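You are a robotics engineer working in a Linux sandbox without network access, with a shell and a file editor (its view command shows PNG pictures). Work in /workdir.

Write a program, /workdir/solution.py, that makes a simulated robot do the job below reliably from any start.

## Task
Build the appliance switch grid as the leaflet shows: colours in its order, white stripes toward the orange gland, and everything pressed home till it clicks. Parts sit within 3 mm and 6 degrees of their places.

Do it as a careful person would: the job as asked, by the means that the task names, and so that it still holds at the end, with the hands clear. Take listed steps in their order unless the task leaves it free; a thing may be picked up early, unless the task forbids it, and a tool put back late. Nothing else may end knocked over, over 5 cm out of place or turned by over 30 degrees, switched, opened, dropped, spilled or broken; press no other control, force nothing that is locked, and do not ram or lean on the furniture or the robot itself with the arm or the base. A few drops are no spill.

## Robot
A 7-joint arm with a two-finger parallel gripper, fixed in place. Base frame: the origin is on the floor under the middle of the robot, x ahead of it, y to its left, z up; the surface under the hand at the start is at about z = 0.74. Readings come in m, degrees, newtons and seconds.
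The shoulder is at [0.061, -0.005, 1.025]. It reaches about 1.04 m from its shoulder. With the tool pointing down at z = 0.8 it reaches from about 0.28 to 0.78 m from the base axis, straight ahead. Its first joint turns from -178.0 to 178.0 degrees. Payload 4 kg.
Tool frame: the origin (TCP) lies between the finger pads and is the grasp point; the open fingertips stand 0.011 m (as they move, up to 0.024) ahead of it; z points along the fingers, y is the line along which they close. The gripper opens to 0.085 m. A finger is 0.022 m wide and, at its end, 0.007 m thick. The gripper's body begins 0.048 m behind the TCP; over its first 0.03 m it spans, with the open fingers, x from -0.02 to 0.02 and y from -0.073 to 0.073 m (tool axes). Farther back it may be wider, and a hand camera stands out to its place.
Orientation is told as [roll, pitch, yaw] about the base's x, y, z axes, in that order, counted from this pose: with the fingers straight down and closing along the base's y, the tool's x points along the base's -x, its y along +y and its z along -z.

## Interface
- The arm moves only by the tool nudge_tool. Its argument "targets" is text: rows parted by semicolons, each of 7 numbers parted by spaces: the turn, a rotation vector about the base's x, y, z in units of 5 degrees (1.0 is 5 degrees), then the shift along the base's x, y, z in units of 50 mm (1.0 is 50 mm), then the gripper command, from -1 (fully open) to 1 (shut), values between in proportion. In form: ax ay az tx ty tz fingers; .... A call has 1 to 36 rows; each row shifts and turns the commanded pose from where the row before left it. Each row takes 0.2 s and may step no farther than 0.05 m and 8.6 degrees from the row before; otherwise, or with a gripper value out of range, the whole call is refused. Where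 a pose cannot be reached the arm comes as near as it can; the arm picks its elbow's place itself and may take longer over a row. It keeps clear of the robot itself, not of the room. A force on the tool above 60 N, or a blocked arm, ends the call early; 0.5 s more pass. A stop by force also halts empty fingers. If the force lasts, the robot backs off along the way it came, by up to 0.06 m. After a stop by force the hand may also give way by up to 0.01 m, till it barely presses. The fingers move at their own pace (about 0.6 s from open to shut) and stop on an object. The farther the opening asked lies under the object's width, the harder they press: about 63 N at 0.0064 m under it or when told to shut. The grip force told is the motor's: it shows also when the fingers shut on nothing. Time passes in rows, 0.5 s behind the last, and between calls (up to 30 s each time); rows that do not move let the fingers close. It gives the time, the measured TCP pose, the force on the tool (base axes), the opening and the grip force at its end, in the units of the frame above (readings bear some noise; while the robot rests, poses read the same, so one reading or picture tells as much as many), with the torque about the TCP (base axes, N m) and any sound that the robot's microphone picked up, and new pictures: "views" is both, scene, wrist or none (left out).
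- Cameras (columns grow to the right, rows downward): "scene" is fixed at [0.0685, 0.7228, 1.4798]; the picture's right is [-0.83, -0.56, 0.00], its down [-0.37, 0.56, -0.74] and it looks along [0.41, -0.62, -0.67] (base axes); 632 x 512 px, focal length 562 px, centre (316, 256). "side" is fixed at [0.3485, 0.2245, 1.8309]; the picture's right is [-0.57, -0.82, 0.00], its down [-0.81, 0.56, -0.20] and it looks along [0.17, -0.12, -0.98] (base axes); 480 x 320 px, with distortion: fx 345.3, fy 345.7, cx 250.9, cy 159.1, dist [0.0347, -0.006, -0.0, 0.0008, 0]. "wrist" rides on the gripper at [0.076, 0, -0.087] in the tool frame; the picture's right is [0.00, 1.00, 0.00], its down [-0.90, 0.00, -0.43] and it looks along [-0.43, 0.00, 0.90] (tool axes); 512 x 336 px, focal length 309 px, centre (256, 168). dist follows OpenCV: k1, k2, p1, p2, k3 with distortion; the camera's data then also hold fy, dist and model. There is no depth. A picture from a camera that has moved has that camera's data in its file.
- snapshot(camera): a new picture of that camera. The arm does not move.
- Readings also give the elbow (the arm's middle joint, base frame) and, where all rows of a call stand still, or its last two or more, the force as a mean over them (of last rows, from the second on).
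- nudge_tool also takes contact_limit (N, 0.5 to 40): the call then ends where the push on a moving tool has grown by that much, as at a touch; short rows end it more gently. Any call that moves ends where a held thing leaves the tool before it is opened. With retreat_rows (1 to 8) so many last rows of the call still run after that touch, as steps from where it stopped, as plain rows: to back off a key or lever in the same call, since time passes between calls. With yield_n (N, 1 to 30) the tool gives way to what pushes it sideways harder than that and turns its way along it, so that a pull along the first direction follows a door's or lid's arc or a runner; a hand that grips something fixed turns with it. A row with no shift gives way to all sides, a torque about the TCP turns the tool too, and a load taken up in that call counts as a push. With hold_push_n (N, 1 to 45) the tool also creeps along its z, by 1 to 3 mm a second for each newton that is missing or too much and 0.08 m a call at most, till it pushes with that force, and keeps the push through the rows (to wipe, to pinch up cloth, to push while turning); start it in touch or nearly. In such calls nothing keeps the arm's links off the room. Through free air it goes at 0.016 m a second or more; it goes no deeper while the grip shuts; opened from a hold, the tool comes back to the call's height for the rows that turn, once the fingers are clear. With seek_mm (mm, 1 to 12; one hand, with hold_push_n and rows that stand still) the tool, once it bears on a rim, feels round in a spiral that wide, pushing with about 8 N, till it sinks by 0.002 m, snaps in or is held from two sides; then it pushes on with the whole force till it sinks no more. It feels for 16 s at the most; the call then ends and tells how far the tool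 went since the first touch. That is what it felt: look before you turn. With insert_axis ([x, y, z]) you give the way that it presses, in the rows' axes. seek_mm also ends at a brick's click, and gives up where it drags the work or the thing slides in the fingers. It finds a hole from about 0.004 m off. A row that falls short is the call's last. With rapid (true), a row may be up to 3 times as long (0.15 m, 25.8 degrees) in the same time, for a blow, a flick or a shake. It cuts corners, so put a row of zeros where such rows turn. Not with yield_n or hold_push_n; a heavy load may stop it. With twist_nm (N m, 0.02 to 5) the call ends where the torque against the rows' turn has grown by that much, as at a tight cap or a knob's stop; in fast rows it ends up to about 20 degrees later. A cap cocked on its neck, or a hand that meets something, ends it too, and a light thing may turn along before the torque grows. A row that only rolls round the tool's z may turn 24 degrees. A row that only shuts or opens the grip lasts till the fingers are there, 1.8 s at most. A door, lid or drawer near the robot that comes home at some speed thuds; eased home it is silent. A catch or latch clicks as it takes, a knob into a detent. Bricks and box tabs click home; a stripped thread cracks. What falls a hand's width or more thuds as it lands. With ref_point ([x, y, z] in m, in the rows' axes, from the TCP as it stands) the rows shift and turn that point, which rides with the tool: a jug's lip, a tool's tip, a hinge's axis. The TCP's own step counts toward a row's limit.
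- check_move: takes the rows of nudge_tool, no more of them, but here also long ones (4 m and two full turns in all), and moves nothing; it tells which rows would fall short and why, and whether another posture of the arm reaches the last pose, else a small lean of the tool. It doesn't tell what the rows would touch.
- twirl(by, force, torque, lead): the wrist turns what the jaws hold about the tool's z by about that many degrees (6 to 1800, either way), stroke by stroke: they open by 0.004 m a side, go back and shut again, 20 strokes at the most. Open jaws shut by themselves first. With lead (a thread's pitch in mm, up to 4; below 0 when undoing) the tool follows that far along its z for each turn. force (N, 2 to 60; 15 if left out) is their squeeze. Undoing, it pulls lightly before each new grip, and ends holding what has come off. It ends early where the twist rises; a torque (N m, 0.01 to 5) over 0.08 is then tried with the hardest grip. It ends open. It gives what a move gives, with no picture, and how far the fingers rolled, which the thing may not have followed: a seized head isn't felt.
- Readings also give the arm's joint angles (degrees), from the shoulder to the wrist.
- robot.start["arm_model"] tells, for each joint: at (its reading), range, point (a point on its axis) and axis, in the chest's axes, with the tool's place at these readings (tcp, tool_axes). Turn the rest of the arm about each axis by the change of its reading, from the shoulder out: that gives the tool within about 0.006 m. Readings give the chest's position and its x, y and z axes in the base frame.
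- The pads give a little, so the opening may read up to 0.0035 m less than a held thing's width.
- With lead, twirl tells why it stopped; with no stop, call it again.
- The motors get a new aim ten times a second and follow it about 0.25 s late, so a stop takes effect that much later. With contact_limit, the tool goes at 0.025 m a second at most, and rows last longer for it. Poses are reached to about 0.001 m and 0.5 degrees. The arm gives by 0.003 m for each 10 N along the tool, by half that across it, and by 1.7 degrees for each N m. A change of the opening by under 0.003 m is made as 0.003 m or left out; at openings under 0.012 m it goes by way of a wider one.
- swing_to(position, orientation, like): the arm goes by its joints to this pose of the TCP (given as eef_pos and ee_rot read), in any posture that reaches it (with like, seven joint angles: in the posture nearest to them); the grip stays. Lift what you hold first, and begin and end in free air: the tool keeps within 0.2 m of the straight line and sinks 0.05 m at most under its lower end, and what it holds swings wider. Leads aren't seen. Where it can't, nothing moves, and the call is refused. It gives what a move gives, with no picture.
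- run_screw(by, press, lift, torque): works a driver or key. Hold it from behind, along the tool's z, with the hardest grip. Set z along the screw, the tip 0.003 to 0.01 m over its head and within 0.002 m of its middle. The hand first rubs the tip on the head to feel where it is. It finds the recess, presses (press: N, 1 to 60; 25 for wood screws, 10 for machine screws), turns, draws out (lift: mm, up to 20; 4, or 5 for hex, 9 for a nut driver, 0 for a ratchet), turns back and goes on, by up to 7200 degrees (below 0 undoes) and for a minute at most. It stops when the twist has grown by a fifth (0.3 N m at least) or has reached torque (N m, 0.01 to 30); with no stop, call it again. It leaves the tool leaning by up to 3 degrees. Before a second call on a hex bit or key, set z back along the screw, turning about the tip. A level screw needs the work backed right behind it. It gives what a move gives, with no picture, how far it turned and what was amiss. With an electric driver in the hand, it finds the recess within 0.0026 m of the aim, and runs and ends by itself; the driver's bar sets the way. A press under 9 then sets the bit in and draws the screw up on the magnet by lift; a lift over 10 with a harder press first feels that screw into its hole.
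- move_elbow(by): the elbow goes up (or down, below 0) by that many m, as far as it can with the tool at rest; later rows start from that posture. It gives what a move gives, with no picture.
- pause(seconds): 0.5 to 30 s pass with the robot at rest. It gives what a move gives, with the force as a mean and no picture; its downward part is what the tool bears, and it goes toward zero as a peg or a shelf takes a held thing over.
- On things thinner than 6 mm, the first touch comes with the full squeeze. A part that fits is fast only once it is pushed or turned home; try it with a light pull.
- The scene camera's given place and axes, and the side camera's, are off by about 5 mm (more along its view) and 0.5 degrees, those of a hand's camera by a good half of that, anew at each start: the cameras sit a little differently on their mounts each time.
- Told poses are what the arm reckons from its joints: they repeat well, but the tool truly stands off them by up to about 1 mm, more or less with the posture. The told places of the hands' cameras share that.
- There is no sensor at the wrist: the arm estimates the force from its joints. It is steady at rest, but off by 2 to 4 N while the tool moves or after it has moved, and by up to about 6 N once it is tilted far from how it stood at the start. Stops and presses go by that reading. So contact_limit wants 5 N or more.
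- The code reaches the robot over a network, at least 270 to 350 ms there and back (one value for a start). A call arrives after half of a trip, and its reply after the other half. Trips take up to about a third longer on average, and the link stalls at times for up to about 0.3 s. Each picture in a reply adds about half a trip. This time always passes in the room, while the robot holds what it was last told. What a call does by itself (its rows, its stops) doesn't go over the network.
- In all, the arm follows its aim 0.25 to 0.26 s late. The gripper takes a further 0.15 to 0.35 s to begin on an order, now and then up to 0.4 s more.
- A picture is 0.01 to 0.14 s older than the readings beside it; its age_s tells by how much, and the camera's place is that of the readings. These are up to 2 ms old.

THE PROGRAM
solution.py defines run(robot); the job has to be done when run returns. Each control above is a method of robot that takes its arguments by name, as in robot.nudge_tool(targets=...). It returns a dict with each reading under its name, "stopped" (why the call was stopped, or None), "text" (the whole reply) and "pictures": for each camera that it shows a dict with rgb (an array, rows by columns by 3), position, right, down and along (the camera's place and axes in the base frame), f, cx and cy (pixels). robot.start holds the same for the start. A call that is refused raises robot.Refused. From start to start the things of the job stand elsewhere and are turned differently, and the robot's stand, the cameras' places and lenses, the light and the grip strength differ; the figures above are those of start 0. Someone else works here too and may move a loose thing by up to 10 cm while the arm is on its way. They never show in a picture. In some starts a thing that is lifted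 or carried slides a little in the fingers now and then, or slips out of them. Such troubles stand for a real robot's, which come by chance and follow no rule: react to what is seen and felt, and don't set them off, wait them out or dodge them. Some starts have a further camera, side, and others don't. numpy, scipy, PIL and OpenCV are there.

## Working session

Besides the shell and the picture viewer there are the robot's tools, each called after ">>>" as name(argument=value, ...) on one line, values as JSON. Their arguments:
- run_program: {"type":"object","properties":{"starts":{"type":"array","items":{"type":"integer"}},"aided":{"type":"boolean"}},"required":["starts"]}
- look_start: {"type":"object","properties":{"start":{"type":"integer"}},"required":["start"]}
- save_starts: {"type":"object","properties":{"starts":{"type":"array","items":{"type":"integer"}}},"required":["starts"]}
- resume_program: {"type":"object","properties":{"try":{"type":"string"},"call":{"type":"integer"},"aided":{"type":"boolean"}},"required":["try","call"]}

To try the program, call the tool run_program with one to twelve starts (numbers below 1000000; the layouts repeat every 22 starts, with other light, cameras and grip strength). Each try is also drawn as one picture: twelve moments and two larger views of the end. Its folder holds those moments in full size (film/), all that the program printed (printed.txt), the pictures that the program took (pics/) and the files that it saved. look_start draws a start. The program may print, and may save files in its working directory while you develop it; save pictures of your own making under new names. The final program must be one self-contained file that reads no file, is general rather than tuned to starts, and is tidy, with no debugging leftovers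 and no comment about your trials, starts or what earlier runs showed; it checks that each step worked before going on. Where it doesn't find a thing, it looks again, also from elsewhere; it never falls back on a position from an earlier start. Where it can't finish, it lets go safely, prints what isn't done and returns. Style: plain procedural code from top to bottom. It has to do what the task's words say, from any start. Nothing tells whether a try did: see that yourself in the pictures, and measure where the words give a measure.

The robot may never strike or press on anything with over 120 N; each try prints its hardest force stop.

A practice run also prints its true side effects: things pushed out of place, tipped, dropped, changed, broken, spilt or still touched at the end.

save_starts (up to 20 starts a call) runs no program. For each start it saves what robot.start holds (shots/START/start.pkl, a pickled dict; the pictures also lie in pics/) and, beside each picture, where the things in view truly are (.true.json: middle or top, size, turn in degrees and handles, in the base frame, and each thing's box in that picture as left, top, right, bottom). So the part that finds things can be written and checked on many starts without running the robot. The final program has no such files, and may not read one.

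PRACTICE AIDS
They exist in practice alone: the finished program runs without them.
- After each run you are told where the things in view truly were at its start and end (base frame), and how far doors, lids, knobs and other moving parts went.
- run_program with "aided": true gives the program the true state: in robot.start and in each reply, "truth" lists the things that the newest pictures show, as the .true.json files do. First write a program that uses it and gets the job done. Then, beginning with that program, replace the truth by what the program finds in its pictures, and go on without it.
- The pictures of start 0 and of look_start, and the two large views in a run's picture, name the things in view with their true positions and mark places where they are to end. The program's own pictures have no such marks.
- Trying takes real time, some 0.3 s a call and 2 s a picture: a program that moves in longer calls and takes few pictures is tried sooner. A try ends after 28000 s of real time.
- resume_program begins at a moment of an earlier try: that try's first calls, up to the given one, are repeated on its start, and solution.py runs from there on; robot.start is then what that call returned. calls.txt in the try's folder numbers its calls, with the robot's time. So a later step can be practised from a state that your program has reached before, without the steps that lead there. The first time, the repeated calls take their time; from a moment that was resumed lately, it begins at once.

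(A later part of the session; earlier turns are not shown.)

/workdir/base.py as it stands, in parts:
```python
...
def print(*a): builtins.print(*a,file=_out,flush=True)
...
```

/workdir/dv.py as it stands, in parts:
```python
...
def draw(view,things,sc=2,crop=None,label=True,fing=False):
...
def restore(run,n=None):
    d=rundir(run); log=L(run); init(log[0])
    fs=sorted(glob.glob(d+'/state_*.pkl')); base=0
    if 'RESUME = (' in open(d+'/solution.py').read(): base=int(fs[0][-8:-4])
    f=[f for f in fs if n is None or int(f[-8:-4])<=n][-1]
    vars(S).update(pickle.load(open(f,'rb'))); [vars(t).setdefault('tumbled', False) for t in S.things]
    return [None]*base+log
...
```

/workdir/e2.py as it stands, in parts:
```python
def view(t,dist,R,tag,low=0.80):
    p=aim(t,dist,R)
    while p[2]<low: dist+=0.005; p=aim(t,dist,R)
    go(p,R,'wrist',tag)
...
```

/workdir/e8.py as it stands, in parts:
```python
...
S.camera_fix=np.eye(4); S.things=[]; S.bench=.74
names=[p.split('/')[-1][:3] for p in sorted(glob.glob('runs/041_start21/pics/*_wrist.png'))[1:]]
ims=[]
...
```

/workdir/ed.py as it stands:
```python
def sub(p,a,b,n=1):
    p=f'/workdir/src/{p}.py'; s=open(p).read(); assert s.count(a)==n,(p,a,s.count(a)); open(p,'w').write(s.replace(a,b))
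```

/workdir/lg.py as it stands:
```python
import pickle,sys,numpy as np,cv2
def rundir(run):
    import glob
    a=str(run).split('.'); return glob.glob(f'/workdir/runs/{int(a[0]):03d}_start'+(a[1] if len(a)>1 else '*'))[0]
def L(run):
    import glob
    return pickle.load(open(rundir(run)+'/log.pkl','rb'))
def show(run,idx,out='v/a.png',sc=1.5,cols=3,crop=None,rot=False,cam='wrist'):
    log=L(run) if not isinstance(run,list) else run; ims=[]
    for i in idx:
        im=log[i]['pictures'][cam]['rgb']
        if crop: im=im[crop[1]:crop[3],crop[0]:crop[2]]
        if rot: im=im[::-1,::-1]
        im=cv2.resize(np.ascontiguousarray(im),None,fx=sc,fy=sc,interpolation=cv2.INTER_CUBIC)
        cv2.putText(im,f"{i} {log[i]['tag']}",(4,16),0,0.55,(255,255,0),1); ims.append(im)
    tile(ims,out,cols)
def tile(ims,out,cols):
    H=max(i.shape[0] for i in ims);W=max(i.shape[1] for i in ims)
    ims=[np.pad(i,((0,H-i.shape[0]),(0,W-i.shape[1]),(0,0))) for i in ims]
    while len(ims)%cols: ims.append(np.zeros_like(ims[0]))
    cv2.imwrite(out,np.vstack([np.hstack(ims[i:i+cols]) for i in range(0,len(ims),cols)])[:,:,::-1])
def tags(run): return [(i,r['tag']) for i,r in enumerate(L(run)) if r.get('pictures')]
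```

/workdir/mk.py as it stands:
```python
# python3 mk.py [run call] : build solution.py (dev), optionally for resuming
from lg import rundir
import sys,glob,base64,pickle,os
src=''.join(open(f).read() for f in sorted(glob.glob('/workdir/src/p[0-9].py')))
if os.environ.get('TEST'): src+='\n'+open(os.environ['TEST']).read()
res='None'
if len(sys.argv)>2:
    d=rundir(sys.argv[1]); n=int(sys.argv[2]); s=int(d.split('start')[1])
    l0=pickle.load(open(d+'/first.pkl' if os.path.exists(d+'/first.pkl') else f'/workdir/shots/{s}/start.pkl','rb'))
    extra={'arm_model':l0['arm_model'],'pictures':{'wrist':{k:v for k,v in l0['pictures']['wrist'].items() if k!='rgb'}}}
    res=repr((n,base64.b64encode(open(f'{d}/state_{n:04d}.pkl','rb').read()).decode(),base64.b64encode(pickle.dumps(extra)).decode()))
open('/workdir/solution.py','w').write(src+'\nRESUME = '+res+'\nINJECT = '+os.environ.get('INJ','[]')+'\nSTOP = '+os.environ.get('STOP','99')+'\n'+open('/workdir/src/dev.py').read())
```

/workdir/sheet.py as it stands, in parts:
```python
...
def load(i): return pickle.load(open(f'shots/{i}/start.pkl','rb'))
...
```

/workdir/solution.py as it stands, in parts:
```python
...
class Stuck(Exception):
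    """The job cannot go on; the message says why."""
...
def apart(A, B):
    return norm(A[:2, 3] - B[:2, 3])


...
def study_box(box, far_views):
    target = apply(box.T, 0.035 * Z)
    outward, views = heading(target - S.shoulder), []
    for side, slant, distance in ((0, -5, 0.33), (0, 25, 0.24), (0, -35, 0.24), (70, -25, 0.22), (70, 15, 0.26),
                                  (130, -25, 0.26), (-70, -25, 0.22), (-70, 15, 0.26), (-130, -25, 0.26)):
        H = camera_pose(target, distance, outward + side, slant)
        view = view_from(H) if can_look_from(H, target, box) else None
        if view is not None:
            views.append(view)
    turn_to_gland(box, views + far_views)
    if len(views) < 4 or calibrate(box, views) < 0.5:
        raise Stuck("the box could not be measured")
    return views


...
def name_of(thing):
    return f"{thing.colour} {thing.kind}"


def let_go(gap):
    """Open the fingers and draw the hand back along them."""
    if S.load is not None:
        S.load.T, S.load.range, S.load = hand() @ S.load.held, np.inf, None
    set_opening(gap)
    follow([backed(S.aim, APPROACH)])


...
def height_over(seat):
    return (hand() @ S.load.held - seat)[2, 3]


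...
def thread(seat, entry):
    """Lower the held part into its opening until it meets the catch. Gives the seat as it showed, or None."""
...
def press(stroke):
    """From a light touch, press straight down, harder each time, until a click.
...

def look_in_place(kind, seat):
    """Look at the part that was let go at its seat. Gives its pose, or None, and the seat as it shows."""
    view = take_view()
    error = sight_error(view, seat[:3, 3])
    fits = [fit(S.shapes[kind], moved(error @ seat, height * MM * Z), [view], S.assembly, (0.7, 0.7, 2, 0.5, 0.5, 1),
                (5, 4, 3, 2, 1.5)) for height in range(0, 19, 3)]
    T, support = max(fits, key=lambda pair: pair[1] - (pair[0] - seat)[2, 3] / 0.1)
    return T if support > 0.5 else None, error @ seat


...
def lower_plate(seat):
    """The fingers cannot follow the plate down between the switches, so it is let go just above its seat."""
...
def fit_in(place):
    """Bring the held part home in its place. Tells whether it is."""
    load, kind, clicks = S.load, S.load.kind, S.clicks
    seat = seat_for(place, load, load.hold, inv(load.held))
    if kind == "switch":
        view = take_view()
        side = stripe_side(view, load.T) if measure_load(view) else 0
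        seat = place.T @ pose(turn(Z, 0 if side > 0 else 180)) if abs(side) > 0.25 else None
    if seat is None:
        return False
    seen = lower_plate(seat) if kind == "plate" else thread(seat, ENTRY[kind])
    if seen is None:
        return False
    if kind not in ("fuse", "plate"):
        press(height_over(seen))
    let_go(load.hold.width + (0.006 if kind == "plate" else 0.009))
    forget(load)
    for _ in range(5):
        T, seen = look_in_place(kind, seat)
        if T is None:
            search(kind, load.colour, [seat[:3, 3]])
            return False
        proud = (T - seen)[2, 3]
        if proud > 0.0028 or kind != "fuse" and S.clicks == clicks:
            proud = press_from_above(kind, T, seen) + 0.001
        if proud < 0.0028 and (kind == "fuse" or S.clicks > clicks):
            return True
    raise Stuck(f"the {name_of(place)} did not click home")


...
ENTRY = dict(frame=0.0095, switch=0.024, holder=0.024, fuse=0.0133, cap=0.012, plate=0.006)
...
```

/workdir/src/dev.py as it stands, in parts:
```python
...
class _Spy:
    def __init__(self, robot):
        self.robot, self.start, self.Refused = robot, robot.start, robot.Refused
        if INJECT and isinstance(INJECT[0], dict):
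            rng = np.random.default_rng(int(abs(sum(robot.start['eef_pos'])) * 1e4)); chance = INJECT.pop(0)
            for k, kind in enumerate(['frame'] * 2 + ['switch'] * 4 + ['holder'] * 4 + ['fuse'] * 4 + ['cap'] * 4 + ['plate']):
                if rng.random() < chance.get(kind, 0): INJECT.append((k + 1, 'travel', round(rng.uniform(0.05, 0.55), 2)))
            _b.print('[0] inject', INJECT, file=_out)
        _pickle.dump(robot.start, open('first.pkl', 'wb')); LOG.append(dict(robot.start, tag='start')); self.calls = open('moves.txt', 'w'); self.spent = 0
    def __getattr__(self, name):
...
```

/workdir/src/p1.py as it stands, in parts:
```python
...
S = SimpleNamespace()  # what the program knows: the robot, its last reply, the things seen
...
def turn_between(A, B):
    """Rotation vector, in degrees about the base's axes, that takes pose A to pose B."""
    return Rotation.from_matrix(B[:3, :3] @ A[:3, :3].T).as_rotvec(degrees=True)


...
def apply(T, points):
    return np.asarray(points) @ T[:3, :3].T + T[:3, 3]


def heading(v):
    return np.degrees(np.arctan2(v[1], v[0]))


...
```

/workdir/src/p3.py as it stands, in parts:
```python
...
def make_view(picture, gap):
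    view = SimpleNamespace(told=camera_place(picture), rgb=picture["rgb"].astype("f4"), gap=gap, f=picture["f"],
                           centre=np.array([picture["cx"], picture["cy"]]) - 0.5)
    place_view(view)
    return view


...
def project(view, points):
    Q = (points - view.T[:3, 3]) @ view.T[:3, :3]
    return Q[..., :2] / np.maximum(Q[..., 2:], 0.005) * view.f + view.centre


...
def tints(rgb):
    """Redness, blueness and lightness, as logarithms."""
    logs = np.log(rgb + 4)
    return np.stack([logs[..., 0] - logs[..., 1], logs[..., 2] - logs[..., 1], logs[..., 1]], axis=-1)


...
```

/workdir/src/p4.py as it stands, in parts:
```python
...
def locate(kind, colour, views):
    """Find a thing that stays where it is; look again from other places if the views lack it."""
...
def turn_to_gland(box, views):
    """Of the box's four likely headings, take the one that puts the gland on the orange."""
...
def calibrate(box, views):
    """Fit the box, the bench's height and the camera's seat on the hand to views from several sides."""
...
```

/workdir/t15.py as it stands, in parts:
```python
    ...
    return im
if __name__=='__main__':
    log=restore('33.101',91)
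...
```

```bash
cd /workdir && grep -h " fix " runs/0[23]*/out.txt | sed 's/.*fix/fix/' | cut -c1-150 | sort -u | head -70
```

```text
fix [ 0.1  -0.52 -2.76] [ 0.07 -0.02 -0.34] hand [ 0.   -0.01  1.89] mount [ 76.26   0.08 -86.7 ] bias [-1.29 -0.38 -0.09] box [0.57 0.2  0.74] 0.35
fix [ 0.71  1.17 -1.38] [ 0.04 -0.12  0.09] hand [ 0.   -0.04  1.08] mount [ 76.17   0.1  -86.78] bias [ 0.59  0.78 -0.03] box [0.67 0.15 0.74] -0.02
fix [ 0.79  1.54 -2.52] [-0.02 -0.28 -0.12] hand [0.   0.02 1.3 ] mount [ 76.27   0.12 -86.62] bias [ 0.05 -1.3   0.04] box [0.62 0.1  0.74] 0.09
fix [ 0.83  0.54 -6.29] [ 0.    0.09 -0.12] hand [0.   0.   0.42] mount [ 76.22  -0.   -86.65] bias [ 1.3   0.59 -0.02] box [0.57 0.1  0.74] 0.11
fix [ 1.04 -1.5   3.16] [ 0.1  -0.11 -0.15] hand [0.   0.01 1.19] mount [ 76.4    0.02 -86.59] bias [ 0.92 -0.69  0.05] box [ 0.62 -0.    0.74] 0.01
fix [ 1.18 -3.46 -2.02] [-0.07  0.22 -0.26] hand [0.   0.04 0.57] mount [ 76.34  -0.07 -86.34] bias [-0.64 -0.54  0.1 ] box [ 0.57 -0.    0.74] 0.18
fix [ 1.19 -1.9  -2.94] [-0.14 -0.06 -0.06] hand [0.   0.03 1.1 ] mount [ 76.25   0.07 -86.64] bias [ 0.51 -0.93  0.08] box [ 0.62 -0.    0.74] 0.17
fix [ 1.26  2.65 -1.73] [ 0.17 -0.29 -0.18] hand [ 0.    0.   -0.01] mount [ 76.37   0.01 -86.74] bias [-0.    0.83 -0.17] box [0.57 0.05 0.74] 0.03
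fix [ 1.32  2.72 -1.8 ] [ 0.17 -0.3  -0.17] hand [0.   0.05 0.01] mount [ 76.27   0.   -86.79] bias [ 0.04  0.88 -0.12] box [0.57 0.05 0.74] 0.02
fix [ 1.32  2.73 -1.68] [ 0.18 -0.29 -0.17] hand [ 0.    0.11 -0.02] mount [ 76.4    0.06 -86.89] bias [-0.04  0.81 -0.25] box [0.57 0.05 0.74] 0.0
fix [ 1.47 -0.55 -1.37] [-0.26  0.05 -0.29] hand [0.   0.07 1.29] mount [ 76.22   0.06 -86.71] bias [0.91 0.52 0.01] box [0.57 0.05 0.74] -0.11
fix [ 1.68 -2.17 -2.11] [ 0.01 -0.11  0.16] hand [0.   0.08 1.04] mount [ 76.35   0.14 -86.79] bias [-1.07 -0.73 -0.18] box [ 0.57 -0.    0.74] 0.07
fix [ 2.44 -0.12  8.27] [-0.09  0.04 -0.11] hand [0.   0.03 0.9 ] mount [ 76.27  -0.15 -86.74] bias [-0.38  1.33 -0.07] box [0.62 0.   0.74] 0.03
fix [ 2.87  0.73 -0.01] [ 0.07 -0.25 -0.02] hand [0.   0.1  1.14] mount [ 76.39   0.05 -86.59] bias [ 1.32  0.42 -0.11] box [0.62 0.3  0.74] 0.13
fix [ 3.38 -2.9  -7.93] [-0.31 -0.15 -0.01] hand [0.   0.25 1.08] mount [ 76.05   0.24 -86.61] bias [ 0.46 -0.85  0.03] box [0.62 0.1  0.74] -0.03
fix [ 3.88 -1.49 -5.78] [ 0.05  0.09 -0.15] hand [0.   0.13 1.27] mount [ 76.14   0.11 -86.7 ] bias [0.47 0.86 0.14] box [0.62 0.2  0.74] -0.19
fix [-0.16  0.28 -2.68] [ 0.02  0.01 -0.02] hand [ 0.    0.14 -0.09] mount [ 76.27   0.05 -86.81] bias [-0.36 -1.28 -0.1 ] box [ 0.57 -0.    0.74] 0.0
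fix [-0.17 -0.58 -3.51] [-0.02  0.12 -0.24] hand [0.   0.03 1.23] mount [ 76.31  -0.02 -86.58] bias [-0.17  0.78  0.03] box [0.62 0.2  0.74] 0.31
fix [-0.19  0.22 -2.62] [ 0.01  0.02 -0.02] hand [0.   0.07 0.15] mount [ 76.27   0.   -86.7 ] bias [-0.37 -1.37  0.04] box [ 0.57 -0.    0.74] 0.09
fix [-0.22 -1.4   3.91] [-0.23 -0.14  0.12] hand [0.   0.02 1.07] mount [ 76.5    0.07 -86.37] bias [0.54 0.92 0.05] box [0.62 0.   0.74] -0.32
fix [-0.23 -0.06 -1.96] [ 0.2  -0.13  0.03] hand [ 0.    0.01 -0.34] mount [ 76.17   0.1  -86.81] bias [-1.17 -0.17 -0.2 ] box [0.62 0.2  0.74] 0.1
fix [-0.29 -1.19  2.13] [0.   0.1  0.21] hand [0.   0.13 1.18] mount [ 76.23   0.05 -86.54] bias [-1.06  0.08  0.11] box [0.62 0.   0.74] -0.03
fix [-0.62 -1.83 -5.16] [-0.36  0.1  -0.13] hand [0.   0.08 1.11] mount [ 76.29   0.07 -86.66] bias [-1.02  0.35 -0.11] box [0.57 0.05 0.74] -0.0
fix [-0.69 -1.48  1.59] [-0.35 -0.16 -0.11] hand [0.   0.   0.52] mount [ 76.19  -0.15 -86.74] bias [-1.19  0.29 -0.03] box [0.57 0.15 0.74] 0.14
fix [-0.71 -1.47  1.65] [-0.33 -0.15 -0.02] hand [ 0.   -0.    0.41] mount [ 76.08  -0.09 -86.7 ] bias [-1.07  0.31  0.09] box [0.57 0.15 0.74] 0.04
fix [-0.74 -1.04 -3.04] [-0.05 -0.21 -0.02] hand [0.   0.05 0.61] mount [ 76.33  -0.11 -86.66] bias [ 1.06  0.31 -0.01] box [ 0.57 -0.    0.74] 0.19
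fix [-0.76 -0.2   2.32] [ 0.15 -0.04 -0.24] hand [0.   0.05 1.11] mount [ 76.33   0.25 -86.64] bias [ 0.36 -1.23 -0.19] box [ 0.62 -0.    0.74] 0.01
fix [-0.8  -1.19 -0.61] [0.   0.1  0.05] hand [ 0.   -0.07  0.87] mount [ 76.28  -0.16 -86.77] bias [-0.63  1.05 -0.06] box [0.62 0.   0.74] 0.01
fix [-0.83  1.4   1.06] [ 0.04 -0.25  0.04] hand [0.   0.05 0.89] mount [ 76.24   0.13 -86.45] bias [1.14 0.41 0.19] box [0.62 0.   0.74] -0.09
fix [-0.85 -2.2   5.15] [ 0.06  0.15 -0.25] hand [ 0.   -0.26  1.68] mount [ 76.34  -0.11 -86.67] bias [ 0.86  0.59 -0.01] box [0.62 0.05 0.74] 0.59
fix [-0.98 -0.33  2.14] [-0.19  0.13  0.14] hand [0.   0.11 0.54] mount [ 76.28   0.05 -87.12] bias [ 0.07  0.81 -0.34] box [0.62 0.3  0.74] 0.22
fix [-1.08 -0.79  5.21] [-0.1   0.03  0.07] hand [ 0.   -0.01  0.88] mount [ 76.35   0.14 -86.6 ] bias [0.69 0.66 0.01] box [0.62 0.1  0.74] -0.13
fix [-1.09 -1.85 -0.74] [ 0.19 -0.24 -0.05] hand [0.   0.02 0.34] mount [ 76.32  -0.03 -86.71] bias [ 1.23 -0.11 -0.08] box [0.57 0.   0.74] 0.12
fix [-1.11 -2.56  3.46] [ 0.08  0.19 -0.24] hand [0.   0.02 0.56] mount [ 76.5   -0.14 -86.78] bias [ 0.97  0.76 -0.24] box [0.62 0.2  0.74] 0.06
fix [-1.31  0.48  0.87] [-0.08 -0.05  0.25] hand [ 0.   -0.09  1.31] mount [ 76.08   0.05 -86.39] bias [0.44 0.73 0.3 ] box [0.62 0.1  0.74] -0.03
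fix [-1.32 -0.   -2.25] [ 0.15 -0.04  0.09] hand [0.   0.09 0.75] mount [ 76.32   0.05 -86.62] bias [-0.69 -1.16 -0.08] box [0.57 0.15 0.74] -0.07
fix [-1.68 -2.26  1.56] [ 0.13 -0.16  0.2 ] hand [0.   0.11 0.66] mount [ 76.48   0.06 -86.55] bias [ 1.04 -0.8  -0.18] box [0.62 0.2  0.74] 0.06
fix [-1.86  0.61  2.72] [ 0.02 -0.12  0.14] hand [0.   0.05 0.57] mount [ 76.26  -0.16 -86.77] bias [ 0.94  1.04 -0.16] box [0.62 0.   0.74] -0.08
fix [-1.88 -0.03 -0.94] [-0.22 -0.01 -0.09] hand [ 0.   -0.03  0.71] mount [ 76.23   0.05 -87.03] bias [-0.94  0.29 -0.32] box [0.62 0.1  0.74] 0.03
fix [-2.81 -0.93 -3.18] [ 0.15  0.33 -0.06] hand [0.   0.05 1.23] mount [ 76.3   -0.02 -86.49] bias [-0.89  0.53  0.02] box [0.67 0.15 0.74] -0.01
fix [-4.4   0.61  0.67] [-0.09 -0.02  0.05] hand [ 0.   -0.01  0.78] mount [ 76.34  -0.07 -86.66] bias [ 0.56  1.32 -0.03] box [0.57 0.2  0.74] 0.07
fix [0. 0. 0.] [0. 0. 0.] hand [0. 0. 0.] mount [ 75.92   0.1  -86.71] bias [0.87 1.   0.23] box [0.67 0.15 0.74] -0.0
fix [0. 0. 0.] [0. 0. 0.] hand [0. 0. 0.] mount [ 76.4   -0.28 -86.89] bias [-0.24 -1.37 -0.39] box [0.67 0.15 0.74] -0.08
fix [1.05 0.89 3.25] [-0.2   0.18  0.08] hand [ 0.   -0.13  0.89] mount [ 76.36  -0.06 -86.96] bias [ 1.2   0.93 -0.27] box [0.62 0.1  0.74] -0.01
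fix [1.21 0.46 1.31] [-0.09 -0.23 -0.03] hand [0.   0.13 1.42] mount [ 76.21   0.02 -86.68] bias [-0.33 -1.38  0.02] box [0.67 0.15 0.74] -0.03
fix [2.14 1.72 1.26] [-0.36  0.13  0.11] hand [0.   0.13 0.75] mount [ 76.4   -0.03 -86.71] bias [ 1.35  0.14 -0.07] box [0.62 0.1  0.74] -0.03
fix [2.18 0.34 0.  ] [-0.31  0.24  0.25] hand [ 0.   -0.09  1.54] mount [ 76.01  -0.25 -86.8 ] bias [-0.81  0.59  0.1 ] box [0.62 0.1  0.74] -0.1
```

```bash
cd /workdir && cat > e9.py <<'EOF'
from dv import *
import json
log=restore('39.48',100)
def PV(n,gap,run='041_start21'):
    p=json.load(open(f'runs/{run}/pics/{n}_wrist.json')); p['rgb']=cv2.imread(f'runs/{run}/pics/{n}_wrist.png')[:,:,::-1].copy()
    return make_view(p,gap)
S.camera_fix=np.eye(4); S.things=[]; S.bench=0.74
far=[PV(n,.085) for n in '004 008 013 015 018 020 023 025 028'.split()]
S.wood = np.median(np.vstack([tints(view.rgb)[:200].reshape(-1, 3) for view in far]), axis=0)
box=locate('box','mixed',far); leaflet=locate('leaflet','white',far)
vs=[PV(n,.085) for n in '031 033 037 040 042 046 050 053'.split()]
turn_to_gland(box,vs+far); print(box.T[:3,3])
for k in range(4):
    print(calibrate(box,vs), box.T[:3,3],heading(box.T[:3,0]), S.camera_fix[:3,3]*1000,turn_between(np.eye(4),S.camera_fix))
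    if k==0: tile([draw(v,[box],sc=1.5) for v in vs[1:7]],'v/a.png',2)
EOF
python3 e9.py
```

```text
[0.5649 0.0561 0.74  ]
0.7314341592724138 [0.568  0.0523 0.7392] -0.1741233608156418 [ 2.635  -0.5462 -7.001 ] [-0.0386  0.1761  0.0129]
0.8552350828484266 [0.5695 0.0505 0.7391] -0.10768059471841888 [ 4.7895 -0.963  -7.1544] [ 0.0473  0.1284 -0.0687]
0.8538903063609955 [0.5695 0.0505 0.739 ] -0.10803110168939607 [ 4.8035 -0.9753 -7.1218] [ 0.0468  0.1263 -0.0682]
0.8539095201718246 [0.5695 0.0505 0.739 ] -0.10633458955811517 [ 4.8035 -0.9787 -7.1112] [ 0.0465  0.1264 -0.0697]
```

```bash
cd /workdir && cat > e9.py <<'EOF'
from dv import *
import json, multiprocessing as mp, os
def PV(d,n,gap=.085):
    p=json.load(open(n[:-3]+'json')); p['rgb']=cv2.imread(n)[:,:,::-1].copy()
    return make_view(p,gap)
def job(d):
    try:
        restore('39.48',100)
        S.camera_fix=np.eye(4); S.things=[]; S.bench=0.74
        ns=sorted(glob.glob(d+'/pics/*_wrist.png'))[1:19]
        allv=[PV(d,n) for n in ns]
        far=[v for v in allv[:9] if v.T[2,3]>1.15]
        S.wood = np.median(np.vstack([tints(view.rgb)[:200].reshape(-1, 3) for view in far]), axis=0)
        box=locate('box','mixed',far)
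        tgt=apply(box.T,0.035*Z)
        vs=[v for v in allv[len(far):] if norm(project(v,tgt)-v.centre)<25]
        turn_to_gland(box,vs+far); out=[]; prev=None
        for k in range(3):
            s=calibrate(box,vs); f=S.camera_fix[:3,3]*1000
            out.append(f'{s:.2f} '+(str(f.round(1)) if prev is None else f'd{norm(f-prev):.2f}')); prev=f
        return d[-12:],len(vs),out
    except Exception as e: return d,repr(e)
if __name__=='__main__':
    ds=[d for d in sorted(glob.glob('runs/0[34]*')) if len(glob.glob(d+'/pics/*_wrist.png'))>20 and int(d[5:8]) not in (32,34,35,37,38,40)]
    with mp.Pool(os.cpu_count()) as p:
        for r in p.imap(job,ds): print(*r,flush=True)
EOF
nproc; OMP_NUM_THREADS=1 python3 e9.py
```

```text
2
/030_start11 7 ['0.91 [-1.  -0.3  2.1]', '0.91 d0.20', '0.91 d0.05']
/030_start12 8 ['0.89 [ 1.2 -3.5 -2. ]', '0.89 d0.15', '0.89 d0.04']
/030_start13 8 ['0.86 [-1.9 -0.  -0.9]', '0.86 d0.16', '0.86 d0.05']
/030_start28 8 ['0.86 [-0.2 -1.4  3.9]', '0.86 d0.18', '0.86 d0.08']
/030_start29 8 ['0.86 [-0.3 -1.2  2.1]', '0.86 d0.21', '0.85 d0.06']
/030_start32 8 ['0.85 [ 0.1 -0.5 -2.8]', '0.85 d0.33', '0.85 d0.09']
/031_start14 8 ['0.85 [-0.9 -2.2  5.1]', '0.85 d0.15', '0.85 d0.04']
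/031_start15 8 ['0.90 [ 1.5 -0.6 -1.4]', '0.90 d0.19', '0.90 d0.04']
/031_start16 8 ['0.85 [ 1.2 -1.9 -2.9]', '0.85 d0.10', '0.85 d0.03']
/031_start17 8 ['0.79 [-1.3  0.5  0.9]', '0.79 d0.21', '0.79 d0.05']
/031_start18 8 ['0.83 [2.2 0.3 0. ]', '0.83 d0.10', '0.83 d0.03']
/031_start35 8 ['0.88 [1.1 0.9 3.2]', '0.88 d0.18', '0.88 d0.04']
033_start101 8 ['0.90 [ 3.4 -2.9 -7.9]', '0.90 d0.11', '0.90 d0.02']
/033_start19 8 ['0.88 [ 0.8  0.5 -6.3]', '0.88 d0.12', '0.88 d0.04']
033_start202 8 ['0.90 [-1.7 -2.3  1.6]', '0.89 d0.14', '0.90 d0.04']
/033_start23 7 ['0.86 [ 0.7  1.2 -1.4]', '0.86 d0.18', '0.86 d0.05']
/033_start37 8 ['0.87 [-0.6 -1.8 -5.2]', '0.87 d0.16', '0.87 d0.03']
/033_start40 8 ['0.81 [-1.1 -0.8  5.2]', '0.81 d0.29', '0.81 d0.07']
/036_start45 7 ['0.91 [-2.8 -0.9 -3.2]', '0.91 d0.16', '0.91 d0.07']
/036_start46 8 ['0.88 [-1.3  0.  -2.2]', '0.88 d0.07', '0.88 d0.03']
/036_start47 8 ['0.91 [-1.1 -1.9 -0.7]', '0.91 d0.03', '0.91 d0.01']
/036_start55 7 ['0.88 [ 2.9  0.7 -0. ]', '0.88 d0.29', '0.89 d0.09']
/036_start57 8 ['0.83 [2.1 1.7 1.3]', '0.83 d0.12', '0.83 d0.03']
/036_start62 8 ['0.88 [ 0.8  1.5 -2.5]', '0.88 d0.10', '0.88 d0.03']
/039_start48 8 ['0.88 [-0.2 -0.1 -2. ]', '0.88 d0.17', '0.89 d0.04']
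/039_start49 8 ['0.90 [-0.7 -1.  -3. ]', '0.90 d0.11', '0.90 d0.03']
/039_start50 8 ['0.85 [ 1.  -1.5  3.2]', '0.85 d0.38', '0.85 d0.09']
/039_start51 8 ['0.87 [-0.8 -1.2 -0.6]', '0.87 d0.13', '0.87 d0.03']
/039_start52 8 ['0.89 [-1.1 -2.6  3.5]', '0.89 d0.19', '0.89 d0.04']
/039_start53 8 ['0.85 [-1.9  0.6  2.7]', '0.85 d0.15', '0.86 d0.04']
/041_start20 8 ['0.80 [-2.5  0.4 -3.4]', '0.80 d0.22', '0.81 d0.06']
/041_start21 8 ['0.73 [ 2.6 -0.5 -7. ]', '0.86 d2.20', '0.85 d0.04']
/041_start54 8 ['0.87 [-0.2  0.3  0.5]', '0.87 d0.18', '0.87 d0.04']
/041_start56 8 ['0.87 [0.5 1.3 3.8]', '0.87 d0.20', '0.87 d0.05']
/041_start58 8 ['0.88 [1.6 0.3 4.3]', '0.88 d0.14', '0.88 d0.03']
/041_start59 8 ['0.89 [-1.8  1.5  5.8]', '0.89 d0.10', '0.89 d0.02']
/041_start60 8 ['0.82 [0.2 2.2 2.6]', '0.82 d0.11', '0.82 d0.03']
/041_start61 8 ['0.78 [ 0.3 -1.  -4. ]', '0.78 d0.06', '0.78 d0.03']
/041_start79 8 ['0.89 [ 2.1 -1.6 -3.9]', '0.89 d0.14', '0.89 d0.04']
```

```bash
cd /workdir && cat drops.sh; for f in runs/02[4-9]*/moves.txt runs/03[0-3]*/moves.txt runs/03[69]*/moves.txt; do grep -H "left the tool" $f | sed 's/runs.//; s/.moves.txt//' | awk '{printf "%s %s ", $1, $2; for(i=3;i<=NF;i++) if ($i ~ /^\[/) {printf "%s %s %s", $i,$(i+1),$(i+2); break}; print ""}'; done
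```

```text
#!/bin/bash
# drops.sh rundir : the calls around each drop
for n in $(grep slipped $1/out.txt | sed 's/\[\([0-9]*\)\].*/\1/'); do awk -v n=$n '$1>=n-2 && $1<=n' $1/moves.txt | sed -e 's/send<//; s/ F \[[^]]*\]//; s/ q \[[^]]*\]//; s/; the commanded.*//' | cut -c1-170; echo; done
024_start3:273 send<travel<put_down [0.372, -0.1682, 0.8187]
024_start3:321 send<travel<aim_at<thread<fit_in [0.5473, -0.1261, 0.8522]
024_start3:408 send<pick_up [0.4832, -0.2669, 0.8151]
025_start3:163 send<travel<put_down [0.2998, -0.4322, 0.8449]
025_start3:403 send<travel<put_down [0.4135, -0.3502, 0.8323]
026_start10:118 send<travel<put_down [0.492, -0.1069, 0.8165]
026_start5:70 send<travel<aim_at<thread<fit_in [0.3998, 0.1067, 0.8269]
026_start5:611 send<travel<put_down [0.5835, 0.1108, 0.8225]
026_start8:391 send<travel<put_down [0.564, -0.2097, 0.8323]
026_start8:666 send<travel<aim_at<lower_plate<fit_in [0.4755, 0.4061, 0.8468]
030_start11:356 send<lift<pick_up [0.4618, 0.1921, 0.8178]
030_start12:657 send<travel<aim_at<thread<fit_in [0.5984, 0.1591, 0.834]
030_start29:111 send<lift<pick_up [0.4623, -0.2574, 0.8203]
030_start29:168 send<travel<aim_at<thread<fit_in [0.5162, -0.2459, 0.8477]
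030_start29:383 send<lift<pick_up [0.4399, -0.4137, 0.8186]
030_start29:414 send<travel<aim_at<thread<fit_in [0.5401, -0.1492, 0.8572]
031_start16:139 send<travel<put_down [0.5197, -0.2538, 0.8187]
031_start16:274 send<lift<pick_up [0.5894, -0.1544, 0.8182]
031_start16:368 send<travel<put_down [0.4866, -0.3082, 0.8367]
031_start16:380 send<lift<pick_up [0.5092, -0.2559, 0.8199]
033_start19:125 send<travel<put_down [0.4585, -0.1612, 0.8313]
033_start19:262 send<travel<put_down [0.5251, -0.3269, 0.8353]
033_start19:317 send<travel<put_down [0.4086, -0.3471, 0.8274]
033_start19:788 send<put_down [0.3095, 0.4629, 0.7799]
033_start202:344 send<travel<put_down [0.5546, -0.0721, 0.8266]
033_start37:147 send<travel<put_down [0.4561, 0.2521, 0.8376]
033_start37:199 send<travel<put_down [0.4318, -0.311, 0.8371]
033_start37:334 send<travel<put_down [0.5447, -0.1605, 0.8187]
033_start37:454 send<travel<put_down [0.5538, -0.1529, 0.8385]
036_start45:109 send<lift<pick_up [0.5781, -0.2085, 0.8194]
036_start45:318 send<unwind<travel<put_down [0.5102, -0.1206, 1.0461]
036_start46:237 send<put_down [0.5434, -0.1647, 0.7996]
036_start47:319 send<travel<put_down [0.5109, -0.2511, 0.837]
039_start49:308 send<travel<put_down [0.5109, -0.2504, 0.8346]
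039_start49:390 send<travel<aim_at<thread<fit_in [0.4782, -0.2656, 0.852]
039_start51:358 send<travel<aim_at<thread<fit_in [0.541, -0.135, 0.8576]
```

```bash
cd /workdir && python3 - <<'EOF'
from ed import sub
sub('p4','''    if len(views) < 4 or calibrate(box, views) < 0.5:
        raise Stuck("the box could not be measured")
    return views
''','''    for _ in range(6 if len(views) > 3 else 0):
        before = S.camera_fix
        if calibrate(box, views) > 0.5 and norm((S.camera_fix - before)[:3, 3]) < 0.0005:
            return views
    raise Stuck("the box could not be measured")
''')
sub('p6','''def look_in_place(kind, seat):''','''def look_in_place(kind, seat, clicked):''')
sub('p6','''    return T if support > 0.5 else None, error @ seat''','''    return T if support > (0.35 if clicked else 0.5) else None, error @ seat''')
sub('p6','''        T, seen = look_in_place(kind, seat)''','''        T, seen = look_in_place(kind, seat, S.clicks > clicks)''')
sub('p6','''    seen = lower_plate(seat) if kind == "plate" else thread(seat, ENTRY[kind])
    if seen is None:
        return False
    if kind not in ("fuse", "plate"):
        press(height_over(seen))
    let_go(''','''    try:
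        seen = lower_plate(seat) if kind == "plate" else thread(seat, ENTRY[kind])
        if seen is None:
            return False
        if kind not in ("fuse", "plate"):
            press(height_over(seen))
    except Dropped:
        if apart(S.aim @ load.held, seat) > 0.008:
            raise
        print(f"The {name_of(load)} slipped out of the fingers over its seat.")
    let_go(''')
s=open('src/dev.py').read()
s=s.replace("""round(rng.uniform(0.05, 0.55), 2)))
""","""round(rng.uniform(0.05, 0.55), 2)))
                if rng.random() < chance.get('hover', 0): INJECT.append((k + 1, 'follow<lower_plate' if kind == 'plate' else 'follow<thread', 0.0, '0 0 0 %.3f %.3f 0' % tuple(rng.normal(size=2) * 0.012)))
""")
open('src/dev.py','w').write(s)
EOF
INJ="[dict(hover=0.3)]" python3 mk.py && python3 -c "import ast;ast.parse(open('solution.py').read())"
```

```text
(no output)
```

>>> run_program(starts=[21,64,65,66,67,68])

```text
start 21: the program ran to its end; ended at 2241 s after 945 calls; force stops 0; side effects: none; picture: runs/042_start21/film.png
truly, at the start (base frame, m): brown fuse middle [0.67, -0.182, 0.753], turned -90.0 degrees; brown fuse middle [0.67, -0.272, 0.753], turned -90.0 degrees; black fuse middle [0.67, -0.137, 0.753], turned -90.0 degrees; red fuse middle [0.67, -0.227, 0.753], turned -90.0 degrees; grid frame middle [0.403, 0.069, 0.745], turned 120.0 degrees; grid frame middle [0.553, 0.27, 0.745], turned -167.0 degrees; washer switch middle [0.515, -0.272, 0.752], turned 72.0 degrees; fridge switch middle [0.347, -0.047, 0.752], turned 61.0 degrees; hood switch middle [0.733, -0.258, 0.752], turned 7.0 degrees; hob switch middle [0.611, -0.154, 0.752], turned -31.0 degrees; fuse holder middle [0.296, -0.14, 0.752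], turned 3.0 degrees; fuse holder middle [0.707, -0.355, 0.752], turned -95.0 degrees; fuse holder middle [0.678, -0.062, 0.752], turned 101.0 degrees; fuse holder middle [0.423, -0.258, 0.752], turned -79.0 degrees; fuse cap middle [0.731, 0.39, 0.748], turned 109.0 degrees; fuse cap middle [0.668, 0.329, 0.748], turned 55.0 degrees
truly, at the end (base frame, m): black fuse middle [0.67, -0.137, 0.753], turned -90.0 degrees; red fuse middle [0.67, -0.227, 0.753], turned -90.0 degrees; grid frame middle [0.6, 0.05, 0.791], turned 90.0 degrees; grid frame middle [0.54, 0.05, 0.791], turned 90.0 degrees; washer switch middle [0.599, 0.092, 0.793], turned -90.0 degrees; fridge switch middle [0.6, 0.064, 0.793], turned -90.0 degrees; hood switch middle [0.599, 0.036, 0.793], turned -90.0 degrees; hob switch middle [0.599, 0.009, 0.793], turned -90.0 degrees; fuse holder middle [0.54, 0.092, 0.791], turned -90.0 degrees; fuse holder middle [0.561, -0.141, 0.759], turned -16.0 degrees; fuse holder middle [0.541, 0.036, 0.791], turned -90.0 degrees; fuse holder middle [0.54, 0.064, 0.791], turned -90.0 degrees; fuse cap middle [0.731, 0.39, 0.748], turned 109.0 degrees; fuse cap middle [0.668, 0.329, 0.748], turned 55.0 degrees; fuse cap middle [0.719, 0.12, 0.748], turned -79.0 degrees; fuse cap middle [0.711, 0.348, 0.748], turned 55.0 degrees

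start 64: the program ran to its end; ended at 1749 s after 804 calls; force stops 3, the hardest at 61 N; side effects: none; picture: runs/042_start64/film.png
truly, at the start (base frame, m): brown fuse middle [0.67, -0.122, 0.753], turned -90.0 degrees; black fuse middle [0.67, 0.013, 0.753], turned -90.0 degrees; red fuse middle [0.67, -0.077, 0.753], turned -90.0 degrees; grid frame middle [0.545, 0.424, 0.745], turned 88.0 degrees; grid frame middle [0.694, 0.411, 0.745], turned 86.0 degrees; washer switch middle [0.511, -0.038, 0.752], turned 42.0 degrees; fridge switch middle [0.502, -0.143, 0.752], turned -142.0 degrees; hood switch middle [0.422, -0.023, 0.752], turned 99.0 degrees; hob switch middle [0.423, -0.125, 0.752], turned -164.0 degrees; fuse holder middle [0.489, 0.056, 0.752], turned 28.0 degrees; fuse holder middle [0.741, -0.185, 0.752], turned 146.0 degrees; fuse holder middle [0.624, -0.114, 0.752], turned 117.0 degrees; fuse holder middle [0.366, 0.162, 0.752], turned -78.0 degrees; fuse cap middle [0.722, 0.208, 0.748], turned 4.0 degrees; fuse cap middle [0.706, 0.52, 0.748], turned 157.0 degrees; fuse cap middle [0.429, 0.339, 0.748], turned 170.0 degrees
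truly, at the end (base frame, m): grid frame middle [0.6, 0.2, 0.791], turned 90.0 degrees; grid frame middle [0.535, 0.2, 0.796], turned 84.0 degrees; washer switch middle [0.599, 0.242, 0.793], turned -90.0 degrees; fridge switch middle [0.599, 0.214, 0.793], turned -90.0 degrees; hood switch middle [0.599, 0.186, 0.793], turned -90.0 degrees; hob switch middle [0.599, 0.158, 0.793], turned -90.0 degrees; fuse holder middle [0.561, -0.001, 0.759], turned 0.0 degrees; fuse holder middle [0.741, -0.185, 0.752], turned 146.0 degrees; fuse holder middle [0.624, -0.114, 0.752], turned 117.0 degrees; fuse holder middle [0.541, 0.243, 0.805], turned 84.0 degrees; fuse cap middle [0.722, 0.208, 0.748], turned 4.0 degrees; fuse cap middle [0.706, 0.52, 0.748], turned 157.0 degrees; fuse cap middle [0.429, 0.339, 0.748], turned 170.0 degrees; fuse cap middle [0.607, 0.39, 0.748], turned -123.0 degrees; cover plate middle [0.555, 0.572, 0.773], turned -90.0 degrees; leaflet middle [0.866, 0.23, 0.873], turned -85.0 degrees

start 65: the program ran to its end; ended at 1439 s after 700 calls; force stops 0; side effects: none; picture: runs/042_start65/film.png
truly, at the start (base frame, m): brown fuse middle [0.67, -0.182, 0.753], turned -90.0 degrees; brown fuse middle [0.67, -0.272, 0.753], turned -90.0 degrees; black fuse middle [0.67, -0.137, 0.753], turned -90.0 degrees; red fuse middle [0.67, -0.227, 0.753], turned -90.0 degrees; grid frame middle [0.403, 0.069, 0.745], turned 120.0 degrees; grid frame middle [0.553, 0.27, 0.745], turned -167.0 degrees; washer switch middle [0.515, -0.272, 0.752], turned 72.0 degrees; fridge switch middle [0.347, -0.047, 0.752], turned 61.0 degrees; hood switch middle [0.733, -0.258, 0.752], turned 7.0 degrees; hob switch middle [0.611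, -0.154, 0.752], turned -31.0 degrees; fuse holder middle [0.296, -0.14, 0.752], turned 3.0 degrees; fuse holder middle [0.707, -0.355, 0.752], turned -95.0 degrees; fuse holder middle [0.678, -0.062, 0.752], turned 101.0 degrees; fuse holder middle [0.423, -0.258, 0.752], turned -79.0 degrees; fuse cap middle [0.731, 0.39, 0.748], turned 109.0 degrees; fuse cap middle [0.668, 0.329, 0.748], turned 55.0 degrees
truly, at the end (base frame, m): grid frame middle [0.6, 0.05, 0.791], turned 90.0 degrees; grid frame middle [0.54, 0.05, 0.791], turned 90.0 degrees; washer switch middle [0.599, 0.092, 0.793], turned -90.0 degrees; fridge switch middle [0.601, 0.064, 0.793], turned -90.0 degrees; hood switch middle [0.6, 0.036, 0.793], turned -90.0 degrees; hob switch middle [0.6, 0.008, 0.793], turned -90.0 degrees; fuse holder middle [0.539, 0.092, 0.791], turned -90.0 degrees; fuse holder middle [0.54, 0.008, 0.791], turned -90.0 degrees; fuse holder middle [0.54, 0.036, 0.791], turned -90.0 degrees; fuse holder middle [0.539, 0.064, 0.791], turned -90.0 degrees; fuse cap middle [0.54, 0.008, 0.817], turned 170.0 degrees; fuse cap middle [0.539, 0.064, 0.817], turned 131.0 degrees; fuse cap middle [0.539, 0.092, 0.817], turned -26.0 degrees; fuse cap middle [0.54, 0.036, 0.817], turned 122.0 degrees; cover plate middle [0.57, 0.05, 0.8], turned -90.0 degrees; leaflet middle [0.892, 0.07, 0.873], turned -78.0 degrees

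start 66: the program ran to its end; ended at 1702 s after 797 calls; force stops 0; side effects: none; picture: runs/042_start66/film.png
truly, at the start (base frame, m): brown fuse middle [0.67, -0.182, 0.753], turned -90.0 degrees; brown fuse middle [0.67, -0.272, 0.753], turned -90.0 degrees; red fuse middle [0.67, -0.227, 0.753], turned -90.0 degrees; grid frame middle [0.398, 0.1, 0.745], turned -55.0 degrees; grid frame middle [0.326, 0.326, 0.745], turned -64.0 degrees; washer switch middle [0.317, -0.106, 0.752], turned 86.0 degrees; fridge switch middle [0.602, -0.134, 0.752], turned -165.0 degrees; hood switch middle [0.354, -0.209, 0.752], turned -38.0 degrees; hob switch middle [0.528, -0.206, 0.752], turned 156.0 degrees; fuse holder middle [0.684, -0.062, 0.752], turned -161.0 degrees; fuse holder middle [0.693, 0.15, 0.752], turned -43.0 degrees; fuse holder middle [0.602, -0.246, 0.752], turned 89.0 degrees; fuse holder middle [0.47, -0.29, 0.752], turned -99.0 degrees; fuse cap middle [0.497, 0.221, 0.748], turned 16.0 degrees; fuse cap middle [0.466, 0.274, 0.748], turned -8.0 degrees; fuse cap middle [0.705, 0.06, 0.748], turned 138.0 degrees
truly, at the end (base frame, m): brown fuse middle [0.505, 0.038, 0.759], turned 0.0 degrees; black fuse middle [0.54, 0.036, 0.809], turned 46.0 degrees; red fuse middle [0.539, 0.008, 0.809], turned 15.0 degrees; grid frame middle [0.6, 0.05, 0.791], turned -90.0 degrees; grid frame middle [0.54, 0.05, 0.791], turned -90.0 degrees; washer switch middle [0.599, 0.092, 0.793], turned -90.0 degrees; fridge switch middle [0.6, 0.064, 0.793], turned -90.0 degrees; hood switch middle [0.599, 0.036, 0.793], turned -90.0 degrees; hob switch middle [0.599, 0.008, 0.793], turned -90.0 degrees; fuse holder middle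 [0.54, 0.036, 0.791], turned -90.0 degrees; fuse holder middle [0.54, 0.008, 0.791], turned -90.0 degrees; fuse holder middle [0.539, 0.064, 0.791], turned -90.0 degrees; fuse holder middle [0.539, 0.092, 0.791], turned 90.0 degrees; fuse cap middle [0.539, 0.092, 0.817], turned 83.0 degrees; fuse cap middle [0.538, 0.075, 0.817], turned 0.0 degrees; fuse cap middle [0.548, 0.049, 0.816], turned -126.0 degrees

start 67: the program ran to its end; ended at 2084 s after 929 calls; force stops 10, the hardest at 75 N; side effects: none; picture: runs/042_start67/film.png
truly, at the start (base frame, m): brown fuse middle [0.77, -0.082, 0.753], turned -90.0 degrees; black fuse middle [0.77, -0.037, 0.753], turned -90.0 degrees; red fuse middle [0.77, -0.127, 0.753], turned -90.0 degrees; grid frame middle [0.476, 0.393, 0.745], turned 149.0 degrees; grid frame middle [0.645, 0.318, 0.745], turned -9.0 degrees; washer switch middle [0.556, -0.21, 0.752], turned -175.0 degrees; fridge switch middle [0.408, 0.007, 0.752], turned 100.0 degrees; hood switch middle [0.551, 0.125, 0.752], turned -11.0 degrees; hob switch middle [0.657, -0.308, 0.752], turned 115.0 degrees; fuse holder middle [0.704, 0.008, 0.752], turned -92.0 degrees; fuse holder middle [0.491, 0.03, 0.752], turned -25.0 degrees; fuse holder middle [0.786, 0.042, 0.752], turned 70.0 degrees; fuse holder middle [0.561, -0.06, 0.752], turned -1.0 degrees; fuse cap middle [0.858, 0.473, 0.748], turned -15.0 degrees; fuse cap middle [0.727, 0.389, 0.748], turned -175.0 degrees; fuse cap middle [0.551, 0.264, 0.748], turned 95.0 degrees
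truly, at the end (base frame, m): grid frame middle [0.7, 0.15, 0.791], turned 90.0 degrees; grid frame middle [0.64, 0.15, 0.791], turned -90.0 degrees; washer switch middle [0.699, 0.192, 0.793], turned -90.0 degrees; fridge switch middle [0.699, 0.164, 0.793], turned -90.0 degrees; hood switch middle [0.699, 0.136, 0.793], turned -90.0 degrees; hob switch middle [0.7, 0.108, 0.793], turned -90.0 degrees; fuse holder middle [0.642, 0.136, 0.804], turned -90.0 degrees; fuse holder middle [0.639, 0.192, 0.791], turned -90.0 degrees; fuse holder middle [0.582, -0.039, 0.759], turned 176.0 degrees; fuse holder middle [0.639, 0.164, 0.791], turned -90.0 degrees; fuse cap middle [0.858, 0.473, 0.748], turned -15.0 degrees; fuse cap middle [0.727, 0.389, 0.748], turned -175.0 degrees; fuse cap middle [0.551, 0.264, 0.748], turned 95.0 degrees; fuse cap middle [0.848, 0.578, 0.748], turned -109.0 degrees; cover plate middle [0.655, 0.522, 0.773], turned -90.0 degrees; leaflet middle [0.968, 0.17, 0.873], turned -79.0 degrees

start 68: the program ran to its end; ended at 1914 s after 880 calls; force stops 0; side effects: none; picture: runs/042_start68/film.png
truly, at the start (base frame, m): brown fuse middle [0.67, -0.082, 0.753], turned -90.0 degrees; brown fuse middle [0.67, -0.172, 0.753], turned -90.0 degrees; black fuse middle [0.67, -0.037, 0.753], turned -90.0 degrees; red fuse middle [0.67, -0.127, 0.753], turned -90.0 degrees; grid frame middle [0.373, 0.216, 0.745], turned 26.0 degrees; grid frame middle [0.576, 0.339, 0.745], turned -162.0 degrees; washer switch middle [0.483, -0.076, 0.752], turned -25.0 degrees; fridge switch middle [0.546, -0.248, 0.752], turned -21.0 degrees; hood switch middle [0.378, -0.097, 0.752], turned -48.0 degrees; hob switch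 middle [0.423, 0.11, 0.752], turned -105.0 degrees; fuse holder middle [0.471, 0.015, 0.752], turned 85.0 degrees; fuse holder middle [0.585, -0.061, 0.752], turned -150.0 degrees; fuse holder middle [0.819, -0.169, 0.752], turned 88.0 degrees; fuse holder middle [0.419, -0.275, 0.752], turned -22.0 degrees; fuse cap middle [0.682, 0.4, 0.748], turned -61.0 degrees; fuse cap middle [0.726, 0.075, 0.748], turned -67.0 degrees
truly, at the end (base frame, m): brown fuse middle [0.54, 0.192, 0.809], turned 15.0 degrees; brown fuse middle [0.54, 0.164, 0.809], turned 45.0 degrees; grid frame middle [0.6, 0.15, 0.791], turned -90.0 degrees; grid frame middle [0.54, 0.15, 0.791], turned 90.0 degrees; washer switch middle [0.599, 0.192, 0.793], turned -90.0 degrees; fridge switch middle [0.6, 0.164, 0.793], turned -90.0 degrees; hood switch middle [0.599, 0.136, 0.793], turned -90.0 degrees; hob switch middle [0.599, 0.108, 0.793], turned -90.0 degrees; fuse holder middle [0.539, 0.192, 0.791], turned -90.0 degrees; fuse holder middle [0.54, 0.136, 0.791], turned -90.0 degrees; fuse holder middle [0.54, 0.108, 0.791], turned -90.0 degrees; fuse holder middle [0.539, 0.164, 0.791], turned -90.0 degrees; fuse cap middle [0.682, 0.4, 0.748], turned -61.0 degrees; fuse cap middle [0.726, 0.075, 0.748], turned -67.0 degrees; fuse cap middle [0.35, 0.374, 0.748], turned -168.0 degrees; fuse cap middle [0.7, 0.182, 0.748], turned 70.0 degrees
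```

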